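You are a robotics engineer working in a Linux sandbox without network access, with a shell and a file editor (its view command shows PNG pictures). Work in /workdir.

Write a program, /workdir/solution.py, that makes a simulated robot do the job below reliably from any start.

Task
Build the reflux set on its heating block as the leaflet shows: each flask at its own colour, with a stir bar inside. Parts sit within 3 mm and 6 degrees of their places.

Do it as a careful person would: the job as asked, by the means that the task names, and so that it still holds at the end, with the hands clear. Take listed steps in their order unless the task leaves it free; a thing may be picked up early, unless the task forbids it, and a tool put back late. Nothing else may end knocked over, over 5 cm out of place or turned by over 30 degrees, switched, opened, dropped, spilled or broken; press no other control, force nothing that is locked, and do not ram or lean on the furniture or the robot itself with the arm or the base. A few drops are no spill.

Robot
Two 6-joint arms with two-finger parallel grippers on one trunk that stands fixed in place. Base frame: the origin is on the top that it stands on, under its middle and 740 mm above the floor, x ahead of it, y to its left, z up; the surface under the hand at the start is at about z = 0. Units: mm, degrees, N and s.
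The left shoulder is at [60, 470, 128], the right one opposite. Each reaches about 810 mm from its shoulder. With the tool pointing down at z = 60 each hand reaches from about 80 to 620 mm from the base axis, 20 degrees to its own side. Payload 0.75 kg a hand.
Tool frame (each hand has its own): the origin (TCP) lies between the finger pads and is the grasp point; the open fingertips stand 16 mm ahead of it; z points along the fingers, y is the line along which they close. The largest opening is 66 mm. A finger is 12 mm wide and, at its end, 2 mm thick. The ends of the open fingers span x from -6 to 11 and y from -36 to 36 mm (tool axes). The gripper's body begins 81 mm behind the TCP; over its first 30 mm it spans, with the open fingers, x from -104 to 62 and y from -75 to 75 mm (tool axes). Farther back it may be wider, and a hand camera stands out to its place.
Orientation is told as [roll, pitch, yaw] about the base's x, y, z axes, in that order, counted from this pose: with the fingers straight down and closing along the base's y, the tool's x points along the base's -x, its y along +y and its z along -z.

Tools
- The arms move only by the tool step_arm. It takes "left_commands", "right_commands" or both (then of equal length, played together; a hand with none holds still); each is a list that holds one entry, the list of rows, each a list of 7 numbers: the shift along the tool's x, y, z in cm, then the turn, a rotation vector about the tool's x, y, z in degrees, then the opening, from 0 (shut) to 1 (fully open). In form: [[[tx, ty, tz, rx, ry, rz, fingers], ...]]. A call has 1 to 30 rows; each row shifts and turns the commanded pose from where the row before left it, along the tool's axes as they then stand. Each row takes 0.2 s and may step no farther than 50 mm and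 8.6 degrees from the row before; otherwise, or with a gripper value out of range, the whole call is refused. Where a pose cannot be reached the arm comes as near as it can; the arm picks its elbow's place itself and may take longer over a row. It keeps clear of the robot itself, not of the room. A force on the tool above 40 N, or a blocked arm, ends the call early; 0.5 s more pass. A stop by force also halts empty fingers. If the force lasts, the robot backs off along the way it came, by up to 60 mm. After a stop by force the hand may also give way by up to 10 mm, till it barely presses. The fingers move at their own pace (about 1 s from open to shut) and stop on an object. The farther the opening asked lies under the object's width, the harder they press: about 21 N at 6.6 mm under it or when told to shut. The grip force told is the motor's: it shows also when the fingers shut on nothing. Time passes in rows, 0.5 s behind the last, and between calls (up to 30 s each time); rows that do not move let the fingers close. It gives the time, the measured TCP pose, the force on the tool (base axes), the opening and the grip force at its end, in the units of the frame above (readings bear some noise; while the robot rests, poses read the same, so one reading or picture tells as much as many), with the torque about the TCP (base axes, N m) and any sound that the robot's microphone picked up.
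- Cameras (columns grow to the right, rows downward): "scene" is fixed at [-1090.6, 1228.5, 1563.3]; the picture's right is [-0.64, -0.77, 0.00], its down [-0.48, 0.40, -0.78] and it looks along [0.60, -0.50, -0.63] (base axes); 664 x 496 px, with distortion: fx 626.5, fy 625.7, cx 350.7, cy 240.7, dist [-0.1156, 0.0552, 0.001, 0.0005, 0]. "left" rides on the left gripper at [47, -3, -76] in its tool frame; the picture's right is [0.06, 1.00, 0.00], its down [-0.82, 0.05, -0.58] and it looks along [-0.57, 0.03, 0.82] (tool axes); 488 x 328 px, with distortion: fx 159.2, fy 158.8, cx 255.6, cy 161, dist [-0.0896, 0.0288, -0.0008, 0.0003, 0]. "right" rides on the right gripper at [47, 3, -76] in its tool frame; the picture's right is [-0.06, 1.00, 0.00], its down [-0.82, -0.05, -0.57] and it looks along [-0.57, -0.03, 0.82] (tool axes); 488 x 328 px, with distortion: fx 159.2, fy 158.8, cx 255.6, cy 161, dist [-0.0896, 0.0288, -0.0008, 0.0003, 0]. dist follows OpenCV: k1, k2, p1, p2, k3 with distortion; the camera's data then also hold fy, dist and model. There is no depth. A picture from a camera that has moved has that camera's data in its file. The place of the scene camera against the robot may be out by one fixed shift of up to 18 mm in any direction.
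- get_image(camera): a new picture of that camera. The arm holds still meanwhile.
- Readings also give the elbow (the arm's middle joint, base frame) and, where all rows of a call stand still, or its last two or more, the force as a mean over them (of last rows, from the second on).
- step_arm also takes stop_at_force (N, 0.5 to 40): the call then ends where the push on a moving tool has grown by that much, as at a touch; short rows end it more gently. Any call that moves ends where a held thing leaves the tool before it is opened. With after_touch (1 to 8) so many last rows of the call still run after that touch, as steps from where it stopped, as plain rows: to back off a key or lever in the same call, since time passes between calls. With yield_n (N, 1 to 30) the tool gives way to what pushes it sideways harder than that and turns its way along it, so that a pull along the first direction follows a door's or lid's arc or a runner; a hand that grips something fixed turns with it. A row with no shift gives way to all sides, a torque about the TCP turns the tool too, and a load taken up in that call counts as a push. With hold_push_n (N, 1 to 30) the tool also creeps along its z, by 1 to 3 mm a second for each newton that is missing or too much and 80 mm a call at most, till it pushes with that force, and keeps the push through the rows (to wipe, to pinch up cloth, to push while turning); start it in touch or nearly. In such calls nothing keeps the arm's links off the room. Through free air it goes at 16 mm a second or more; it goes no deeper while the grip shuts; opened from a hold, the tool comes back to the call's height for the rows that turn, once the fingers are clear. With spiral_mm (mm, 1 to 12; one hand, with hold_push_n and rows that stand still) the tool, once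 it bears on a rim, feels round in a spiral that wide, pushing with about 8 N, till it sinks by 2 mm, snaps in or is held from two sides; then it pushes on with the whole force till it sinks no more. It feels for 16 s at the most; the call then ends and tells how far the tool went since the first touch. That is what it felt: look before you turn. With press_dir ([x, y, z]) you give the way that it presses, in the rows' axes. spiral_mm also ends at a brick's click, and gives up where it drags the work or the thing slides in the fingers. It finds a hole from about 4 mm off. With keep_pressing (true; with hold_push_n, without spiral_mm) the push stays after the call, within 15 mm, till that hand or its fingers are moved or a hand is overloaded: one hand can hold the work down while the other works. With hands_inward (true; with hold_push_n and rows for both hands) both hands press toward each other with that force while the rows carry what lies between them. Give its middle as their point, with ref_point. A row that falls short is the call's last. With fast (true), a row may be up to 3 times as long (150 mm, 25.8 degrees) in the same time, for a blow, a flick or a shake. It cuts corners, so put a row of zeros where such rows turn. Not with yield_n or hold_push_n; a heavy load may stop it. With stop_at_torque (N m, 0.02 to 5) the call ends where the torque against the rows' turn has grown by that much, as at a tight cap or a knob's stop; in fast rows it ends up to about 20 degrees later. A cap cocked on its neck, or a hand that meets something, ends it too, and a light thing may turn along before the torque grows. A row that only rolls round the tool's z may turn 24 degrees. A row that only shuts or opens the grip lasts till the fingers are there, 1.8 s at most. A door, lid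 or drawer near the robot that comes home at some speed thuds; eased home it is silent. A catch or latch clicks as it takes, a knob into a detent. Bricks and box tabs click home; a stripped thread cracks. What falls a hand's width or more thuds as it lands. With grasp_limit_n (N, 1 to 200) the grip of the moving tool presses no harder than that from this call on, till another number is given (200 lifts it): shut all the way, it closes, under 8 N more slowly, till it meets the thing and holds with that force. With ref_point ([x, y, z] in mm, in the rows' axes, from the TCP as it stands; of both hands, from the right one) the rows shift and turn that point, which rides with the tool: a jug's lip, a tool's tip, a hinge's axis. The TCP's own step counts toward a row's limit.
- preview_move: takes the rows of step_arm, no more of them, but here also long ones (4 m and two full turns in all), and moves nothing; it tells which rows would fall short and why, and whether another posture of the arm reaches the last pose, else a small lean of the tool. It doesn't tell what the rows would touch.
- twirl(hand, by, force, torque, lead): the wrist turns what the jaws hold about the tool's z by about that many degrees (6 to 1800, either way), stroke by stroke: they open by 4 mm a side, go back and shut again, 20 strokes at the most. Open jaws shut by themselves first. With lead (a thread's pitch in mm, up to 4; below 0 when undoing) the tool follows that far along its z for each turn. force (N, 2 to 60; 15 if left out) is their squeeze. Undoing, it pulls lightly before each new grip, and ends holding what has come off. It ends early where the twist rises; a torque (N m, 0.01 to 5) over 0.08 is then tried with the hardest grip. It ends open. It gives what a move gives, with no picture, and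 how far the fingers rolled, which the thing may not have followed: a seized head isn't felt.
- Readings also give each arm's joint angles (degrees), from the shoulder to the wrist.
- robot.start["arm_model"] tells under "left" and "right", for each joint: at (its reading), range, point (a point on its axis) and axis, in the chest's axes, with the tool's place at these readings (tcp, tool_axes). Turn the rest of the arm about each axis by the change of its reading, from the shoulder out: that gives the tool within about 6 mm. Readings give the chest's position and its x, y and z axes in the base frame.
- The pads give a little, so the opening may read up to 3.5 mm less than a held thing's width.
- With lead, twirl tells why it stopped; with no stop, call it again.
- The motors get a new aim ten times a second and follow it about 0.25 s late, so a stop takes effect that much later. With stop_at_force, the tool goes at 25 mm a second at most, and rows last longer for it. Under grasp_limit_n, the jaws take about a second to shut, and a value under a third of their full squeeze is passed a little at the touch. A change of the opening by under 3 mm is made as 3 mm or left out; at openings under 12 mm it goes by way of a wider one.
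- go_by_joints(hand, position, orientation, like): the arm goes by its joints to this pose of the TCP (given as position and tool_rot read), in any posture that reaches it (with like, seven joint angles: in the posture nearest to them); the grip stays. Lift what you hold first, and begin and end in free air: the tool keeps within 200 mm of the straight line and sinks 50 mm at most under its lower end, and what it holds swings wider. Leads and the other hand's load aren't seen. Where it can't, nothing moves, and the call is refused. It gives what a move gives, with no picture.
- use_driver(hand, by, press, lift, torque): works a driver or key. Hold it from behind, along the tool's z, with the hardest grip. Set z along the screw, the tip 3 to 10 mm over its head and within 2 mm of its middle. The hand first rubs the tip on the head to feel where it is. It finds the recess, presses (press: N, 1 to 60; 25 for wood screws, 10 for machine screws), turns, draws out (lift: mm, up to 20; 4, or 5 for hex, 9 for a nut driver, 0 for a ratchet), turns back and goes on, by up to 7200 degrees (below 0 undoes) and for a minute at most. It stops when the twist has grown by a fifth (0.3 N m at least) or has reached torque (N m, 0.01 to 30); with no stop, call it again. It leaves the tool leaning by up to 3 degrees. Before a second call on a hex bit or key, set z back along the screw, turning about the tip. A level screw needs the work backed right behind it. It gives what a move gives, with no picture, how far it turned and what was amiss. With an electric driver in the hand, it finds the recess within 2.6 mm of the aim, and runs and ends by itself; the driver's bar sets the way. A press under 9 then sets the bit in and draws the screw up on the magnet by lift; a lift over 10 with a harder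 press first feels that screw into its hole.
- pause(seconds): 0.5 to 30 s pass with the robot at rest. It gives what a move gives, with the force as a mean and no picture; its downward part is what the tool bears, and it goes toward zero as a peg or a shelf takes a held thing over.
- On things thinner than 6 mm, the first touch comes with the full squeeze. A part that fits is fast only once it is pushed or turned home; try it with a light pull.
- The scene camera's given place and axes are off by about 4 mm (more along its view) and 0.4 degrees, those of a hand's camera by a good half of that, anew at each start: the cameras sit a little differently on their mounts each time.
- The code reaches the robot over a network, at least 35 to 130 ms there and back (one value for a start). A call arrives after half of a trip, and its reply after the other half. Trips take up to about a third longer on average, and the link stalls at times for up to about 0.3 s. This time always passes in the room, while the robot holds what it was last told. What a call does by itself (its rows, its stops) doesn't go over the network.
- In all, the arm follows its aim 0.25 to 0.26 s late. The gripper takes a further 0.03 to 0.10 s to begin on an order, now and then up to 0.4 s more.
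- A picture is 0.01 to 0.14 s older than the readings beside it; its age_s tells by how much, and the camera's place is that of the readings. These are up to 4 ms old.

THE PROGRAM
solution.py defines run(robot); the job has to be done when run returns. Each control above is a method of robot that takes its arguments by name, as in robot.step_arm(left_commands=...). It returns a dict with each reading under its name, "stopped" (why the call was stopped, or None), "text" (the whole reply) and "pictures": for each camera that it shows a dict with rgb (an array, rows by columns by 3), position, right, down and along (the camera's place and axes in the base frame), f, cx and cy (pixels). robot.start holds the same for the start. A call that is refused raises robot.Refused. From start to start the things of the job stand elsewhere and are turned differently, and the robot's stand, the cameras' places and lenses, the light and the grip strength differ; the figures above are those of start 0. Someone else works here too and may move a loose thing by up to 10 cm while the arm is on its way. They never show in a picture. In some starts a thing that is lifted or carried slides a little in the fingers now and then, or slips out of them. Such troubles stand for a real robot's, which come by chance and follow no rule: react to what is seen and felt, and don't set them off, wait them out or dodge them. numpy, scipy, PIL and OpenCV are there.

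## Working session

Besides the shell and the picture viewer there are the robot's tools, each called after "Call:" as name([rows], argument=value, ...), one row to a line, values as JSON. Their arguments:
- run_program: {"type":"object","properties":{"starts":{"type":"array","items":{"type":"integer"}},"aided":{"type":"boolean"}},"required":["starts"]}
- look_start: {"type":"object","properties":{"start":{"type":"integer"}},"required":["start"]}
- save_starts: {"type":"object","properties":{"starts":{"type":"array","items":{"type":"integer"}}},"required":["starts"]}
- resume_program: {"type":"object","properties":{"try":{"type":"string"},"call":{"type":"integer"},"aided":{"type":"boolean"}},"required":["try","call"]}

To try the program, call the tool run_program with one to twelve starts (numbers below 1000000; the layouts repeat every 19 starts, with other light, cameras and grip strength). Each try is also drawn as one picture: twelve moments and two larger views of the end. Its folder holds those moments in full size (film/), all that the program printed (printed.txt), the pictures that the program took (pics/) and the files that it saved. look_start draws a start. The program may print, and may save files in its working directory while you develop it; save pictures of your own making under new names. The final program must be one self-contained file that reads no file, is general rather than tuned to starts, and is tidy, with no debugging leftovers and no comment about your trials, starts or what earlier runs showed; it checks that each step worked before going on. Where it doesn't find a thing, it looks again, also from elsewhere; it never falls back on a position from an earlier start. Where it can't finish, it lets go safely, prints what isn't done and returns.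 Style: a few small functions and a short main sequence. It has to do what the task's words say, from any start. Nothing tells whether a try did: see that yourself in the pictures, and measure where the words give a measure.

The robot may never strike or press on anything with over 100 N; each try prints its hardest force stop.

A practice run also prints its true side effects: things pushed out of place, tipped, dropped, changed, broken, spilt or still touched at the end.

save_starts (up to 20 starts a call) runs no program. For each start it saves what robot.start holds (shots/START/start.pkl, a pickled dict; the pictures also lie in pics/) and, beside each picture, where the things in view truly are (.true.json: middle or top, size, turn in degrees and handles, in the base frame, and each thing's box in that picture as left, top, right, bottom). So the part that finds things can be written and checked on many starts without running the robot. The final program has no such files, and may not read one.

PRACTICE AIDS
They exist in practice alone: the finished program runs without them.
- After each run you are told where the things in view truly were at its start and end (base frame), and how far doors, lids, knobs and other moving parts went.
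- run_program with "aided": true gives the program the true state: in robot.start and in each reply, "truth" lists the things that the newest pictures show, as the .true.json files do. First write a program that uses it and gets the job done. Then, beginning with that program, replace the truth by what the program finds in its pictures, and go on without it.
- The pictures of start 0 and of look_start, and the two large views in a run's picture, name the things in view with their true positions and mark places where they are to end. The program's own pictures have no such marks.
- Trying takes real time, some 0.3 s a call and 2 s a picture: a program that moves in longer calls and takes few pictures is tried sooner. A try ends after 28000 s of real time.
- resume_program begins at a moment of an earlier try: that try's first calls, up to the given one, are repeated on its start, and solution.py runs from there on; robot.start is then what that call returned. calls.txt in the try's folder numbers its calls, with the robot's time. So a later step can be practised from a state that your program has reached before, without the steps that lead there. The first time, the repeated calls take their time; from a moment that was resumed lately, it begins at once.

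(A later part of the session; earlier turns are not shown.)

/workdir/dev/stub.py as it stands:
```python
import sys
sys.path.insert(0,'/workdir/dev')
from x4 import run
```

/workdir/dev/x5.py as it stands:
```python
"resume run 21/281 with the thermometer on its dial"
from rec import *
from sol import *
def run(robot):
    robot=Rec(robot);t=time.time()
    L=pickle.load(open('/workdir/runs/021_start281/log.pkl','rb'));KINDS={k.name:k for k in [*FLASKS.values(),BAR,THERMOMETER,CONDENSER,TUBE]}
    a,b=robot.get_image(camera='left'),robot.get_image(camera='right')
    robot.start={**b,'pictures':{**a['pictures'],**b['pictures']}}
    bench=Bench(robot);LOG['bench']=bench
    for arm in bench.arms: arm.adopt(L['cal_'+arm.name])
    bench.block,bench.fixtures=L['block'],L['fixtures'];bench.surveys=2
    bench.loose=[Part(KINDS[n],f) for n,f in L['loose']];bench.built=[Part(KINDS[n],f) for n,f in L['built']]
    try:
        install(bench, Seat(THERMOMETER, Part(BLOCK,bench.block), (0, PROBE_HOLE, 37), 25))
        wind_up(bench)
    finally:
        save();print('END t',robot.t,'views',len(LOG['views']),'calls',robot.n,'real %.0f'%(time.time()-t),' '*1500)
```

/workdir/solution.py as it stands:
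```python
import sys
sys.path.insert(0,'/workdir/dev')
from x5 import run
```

Call:
resume_program(try="021_start281", call=420, aided=true)

```text
start 281: the program crashed; ended at 708 s after 2 calls; force stops 0; side effects: none; picture: runs/022_start281/film.png
truly, at the start (base frame, mm): red-banded flask middle [349.0, 300.0, 34.0], turned -126.0 degrees; air condenser middle [344.0, -172.0, 70.0], turned -94.0 degrees; guard tube middle [272.0, -174.0, 34.0], turned 130.0 degrees; blue-banded flask middle [374.0, 402.0, 34.0], turned -171.0 degrees; short stir bar middle [291.0, 237.0, 4.0], turned -43.0 degrees; air condenser middle [340.0, -227.0, 70.0], turned -94.0 degrees; guard tube middle [268.0, -221.0, 11.0], turned -90.0 degrees; green-banded flask middle [385.0, 82.0, 34.0], turned 94.0 degrees; short stir bar middle [138.0, 110.0, 4.0], turned -70.0 degrees; air condenser middle [336.0, -282.0, 70.0], turned -94.0 degrees; guard tube middle [353.0, -86.0, 34.0], turned 16.0 degrees; dial thermometer middle [141.0, -268.0, 9.0], turned -18.0 degrees; reflux leaflet middle [542.0, 118.0, 133.0], turned -87.0 degrees; condenser stand middle [340.0, -227.0, 15.0], turned -94.0 degrees; guard tube stand middle [218.0, -240.0, 17.0], turned -90.0 degrees; stir bar stand middle [198.0, 335.0, 7.0], turned -63.0 degrees
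truly, at the end (base frame, mm): red-banded flask middle [257.0, 129.0, 81.0], turned -129.0 degrees; short stir bar middle [259.0, -17.0, 54.0], turned 101.0 degrees; air condenser middle [344.0, -172.0, 70.0], turned -94.0 degrees; guard tube middle [272.0, -174.0, 34.0], turned 130.0 degrees; blue-banded flask middle [258.0, 61.0, 81.0], turned 98.0 degrees; short stir bar middle [256.0, 130.0, 54.0], turned -38.0 degrees; air condenser middle [340.0, -227.0, 70.0], turned -94.0 degrees; guard tube middle [268.0, -221.0, 11.0], turned -90.0 degrees; green-banded flask middle [258.0, -7.0, 81.0], turned 74.0 degrees; air condenser middle [336.0, -282.0, 70.0], turned -94.0 degrees; guard tube middle [353.0, -86.0, 34.0], turned 16.0 degrees; dial thermometer middle [163.0, -227.0, 31.0], turned -1.0 degrees; reflux leaflet middle [542.0, 118.0, 133.0], turned -87.0 degrees; stir bar stand middle [198.0, 336.0, 7.0], turned -64.0 degrees; guard tube stand middle [218.0, -240.0, 17.0], turned -90.0 degrees; condenser stand middle [340.0, -227.0, 15.0], turned -94.0 degrees
Traceback (most recent call last):
  File "/workdir/dev/x5.py", line 9, in run
    bench=Bench(robot);LOG['bench']=bench
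  File "/workdir/dev/sol.py", line 943, in __init__
    self.arms = [Arm(robot, "left", 1), Arm(robot, "right", -1)]
                 ~~~^^^^^^^^^^^^^^^^^^
  File "/workdir/dev/sol.py", line 123, in __init__
    self.read(robot.start)
    ~~~~~~~~~^^^^^^^^^^^^^
  File "/workdir/dev/sol.py", line 141, in read
    turn = Rotation.from_euler("xyz", reply[self.name + "_tool_rot"], degrees=True).as_rotvec(degrees=True)
                                      ~~~~~^^^^^^^^^^^^^^^^^^^^^^^^^
KeyError: 'left_tool_rot'
```

```bash
cd /workdir && sed -i "s/robot.start={\*\*b,/robot.start={**robot.pause(seconds=0.5),/" dev/x5.py && grep -n "robot.start=" dev/x5.py
```

```text
8:    robot.start={**robot.pause(seconds=0.5),'pictures':{**a['pictures'],**b['pictures']}}
```

Call:
resume_program(try="021_start281", call=420, aided=true)

```text
start 281: the program ran to its end; ended at 1117 s after 260 calls; force stops 0; side effects: none; picture: runs/023_start281/film.png
truly, at the start (base frame, mm): red-banded flask middle [349.0, 300.0, 34.0], turned -126.0 degrees; air condenser middle [344.0, -172.0, 70.0], turned -94.0 degrees; guard tube middle [272.0, -174.0, 34.0], turned 130.0 degrees; blue-banded flask middle [374.0, 402.0, 34.0], turned -171.0 degrees; short stir bar middle [291.0, 237.0, 4.0], turned -43.0 degrees; air condenser middle [340.0, -227.0, 70.0], turned -94.0 degrees; guard tube middle [268.0, -221.0, 11.0], turned -90.0 degrees; green-banded flask middle [385.0, 82.0, 34.0], turned 94.0 degrees; short stir bar middle [138.0, 110.0, 4.0], turned -70.0 degrees; air condenser middle [336.0, -282.0, 70.0], turned -94.0 degrees; guard tube middle [353.0, -86.0, 34.0], turned 16.0 degrees; dial thermometer middle [141.0, -268.0, 9.0], turned -18.0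 degrees; reflux leaflet middle [542.0, 118.0, 133.0], turned -87.0 degrees; condenser stand middle [340.0, -227.0, 15.0], turned -94.0 degrees; guard tube stand middle [218.0, -240.0, 17.0], turned -90.0 degrees; stir bar stand middle [198.0, 335.0, 7.0], turned -63.0 degrees
truly, at the end (base frame, mm): red-banded flask middle [257.0, 129.0, 81.0], turned -129.0 degrees; short stir bar middle [259.0, -17.0, 54.0], turned 101.0 degrees; air condenser middle [344.0, -172.0, 70.0], turned -94.0 degrees; guard tube middle [272.0, -174.0, 34.0], turned 130.0 degrees; blue-banded flask middle [258.0, 61.0, 81.0], turned 98.0 degrees; air condenser middle [340.0, -227.0, 70.0], turned -94.0 degrees; guard tube middle [268.0, -221.0, 11.0], turned -90.0 degrees; green-banded flask middle [258.0, -7.0, 81.0], turned 74.0 degrees; short stir bar middle [255.0, 60.0, 54.0], turned -82.0 degrees; air condenser middle [336.0, -282.0, 70.0], turned -94.0 degrees; guard tube middle [353.0, -86.0, 34.0], turned 16.0 degrees; dial thermometer middle [258.0, -58.0, 69.0], turned -41.0 degrees; stir bar stand middle [198.0, 336.0, 7.0], turned -64.0 degrees; guard tube stand middle [218.0, -240.0, 17.0], turned -90.0 degrees; condenser stand middle [340.0, -227.0, 15.0], turned -94.0 degrees
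   grip1 0.68 [-0.6  -0.14 -0.65] 0.1
   aside [ 100.   -220.     12.93] [ 0.79 -0.   -0.61]
879 thermometer right [  99.81 -217.9    11.51] view 44 call 113
   measure 0.20 moved [-2.54 -0.23 -0.06]
   again 0.37 moved [-0.6   5.53 -5.36]
Trying again, since the thermometer is no longer where it was.
  loose thermometer [  99.03 -212.95    8.13] 77 0.66
1035 thermometer right [  99.03 -212.95    8.13] view 90 call 210
   measure 0.79 moved [-0.49  0.12 -0.28]
   grasp 0.7 w 28/54 lean 55 [-0.36 -0.05 -0.93] view 92
   last 0.62 err [-0.77  0.43 -1.05] [ 0.28 -0.53 -0.05] gap 26.3
   grip1 0.72 [ 1.34 -0.45 -0.71] 2.3
   place 0.4 [ 0.64  0.54 -0.55] [ 77.   1. 123. -80.  31. 101.] view 94
   host 0.89 moved [-0.4  -0.04 -0.12] side 0.81 off [0.5  0.29 0.12] from [-58.18 204.88 -67.1 ]
   grip2 0.64 [-1.31  0.72  0.29] 0.4
   left [0.98 2.38 1.17 0.  ]
   inspect 0.69 foot [0.34 0.05 0.1 ] tilt 0.7
Not built in: 3 x condenser, 3 x guard tube.
END t 1117.5 views 103 calls 260 real 160
```

```bash
cd /workdir && cp dev/stub.py solution.py && cat dev/fin.py
```

```text
"final true tilts and retries per run"
import sys,glob,pickle,re,numpy as np
for d in sorted(glob.glob('/workdir/runs/%03d_start*'%int(sys.argv[1]))):
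    L=pickle.load(open(d+'/log.pkl','rb'));txt=open(d+'/printed.txt').read();T={}
    for x in L['views'][-4:]:
        for t in x['truth'] or []:
            if t['centre'][2]>66 and 'leaf' not in t['name']: T[(t['name'][:3],round(t['centre'][1]/20))]=t['tilt']
    miss=[m for m in re.findall(r'left \[(.*?)\]',txt) if len(m.split())==4 and float(m.split()[2])>5]
    print(d[-3:],'max tilt',max(T.values(),default=0),'rim misses',len(miss),'tries',txt.count('Trying'),'aside',txt.count('aside'))
```

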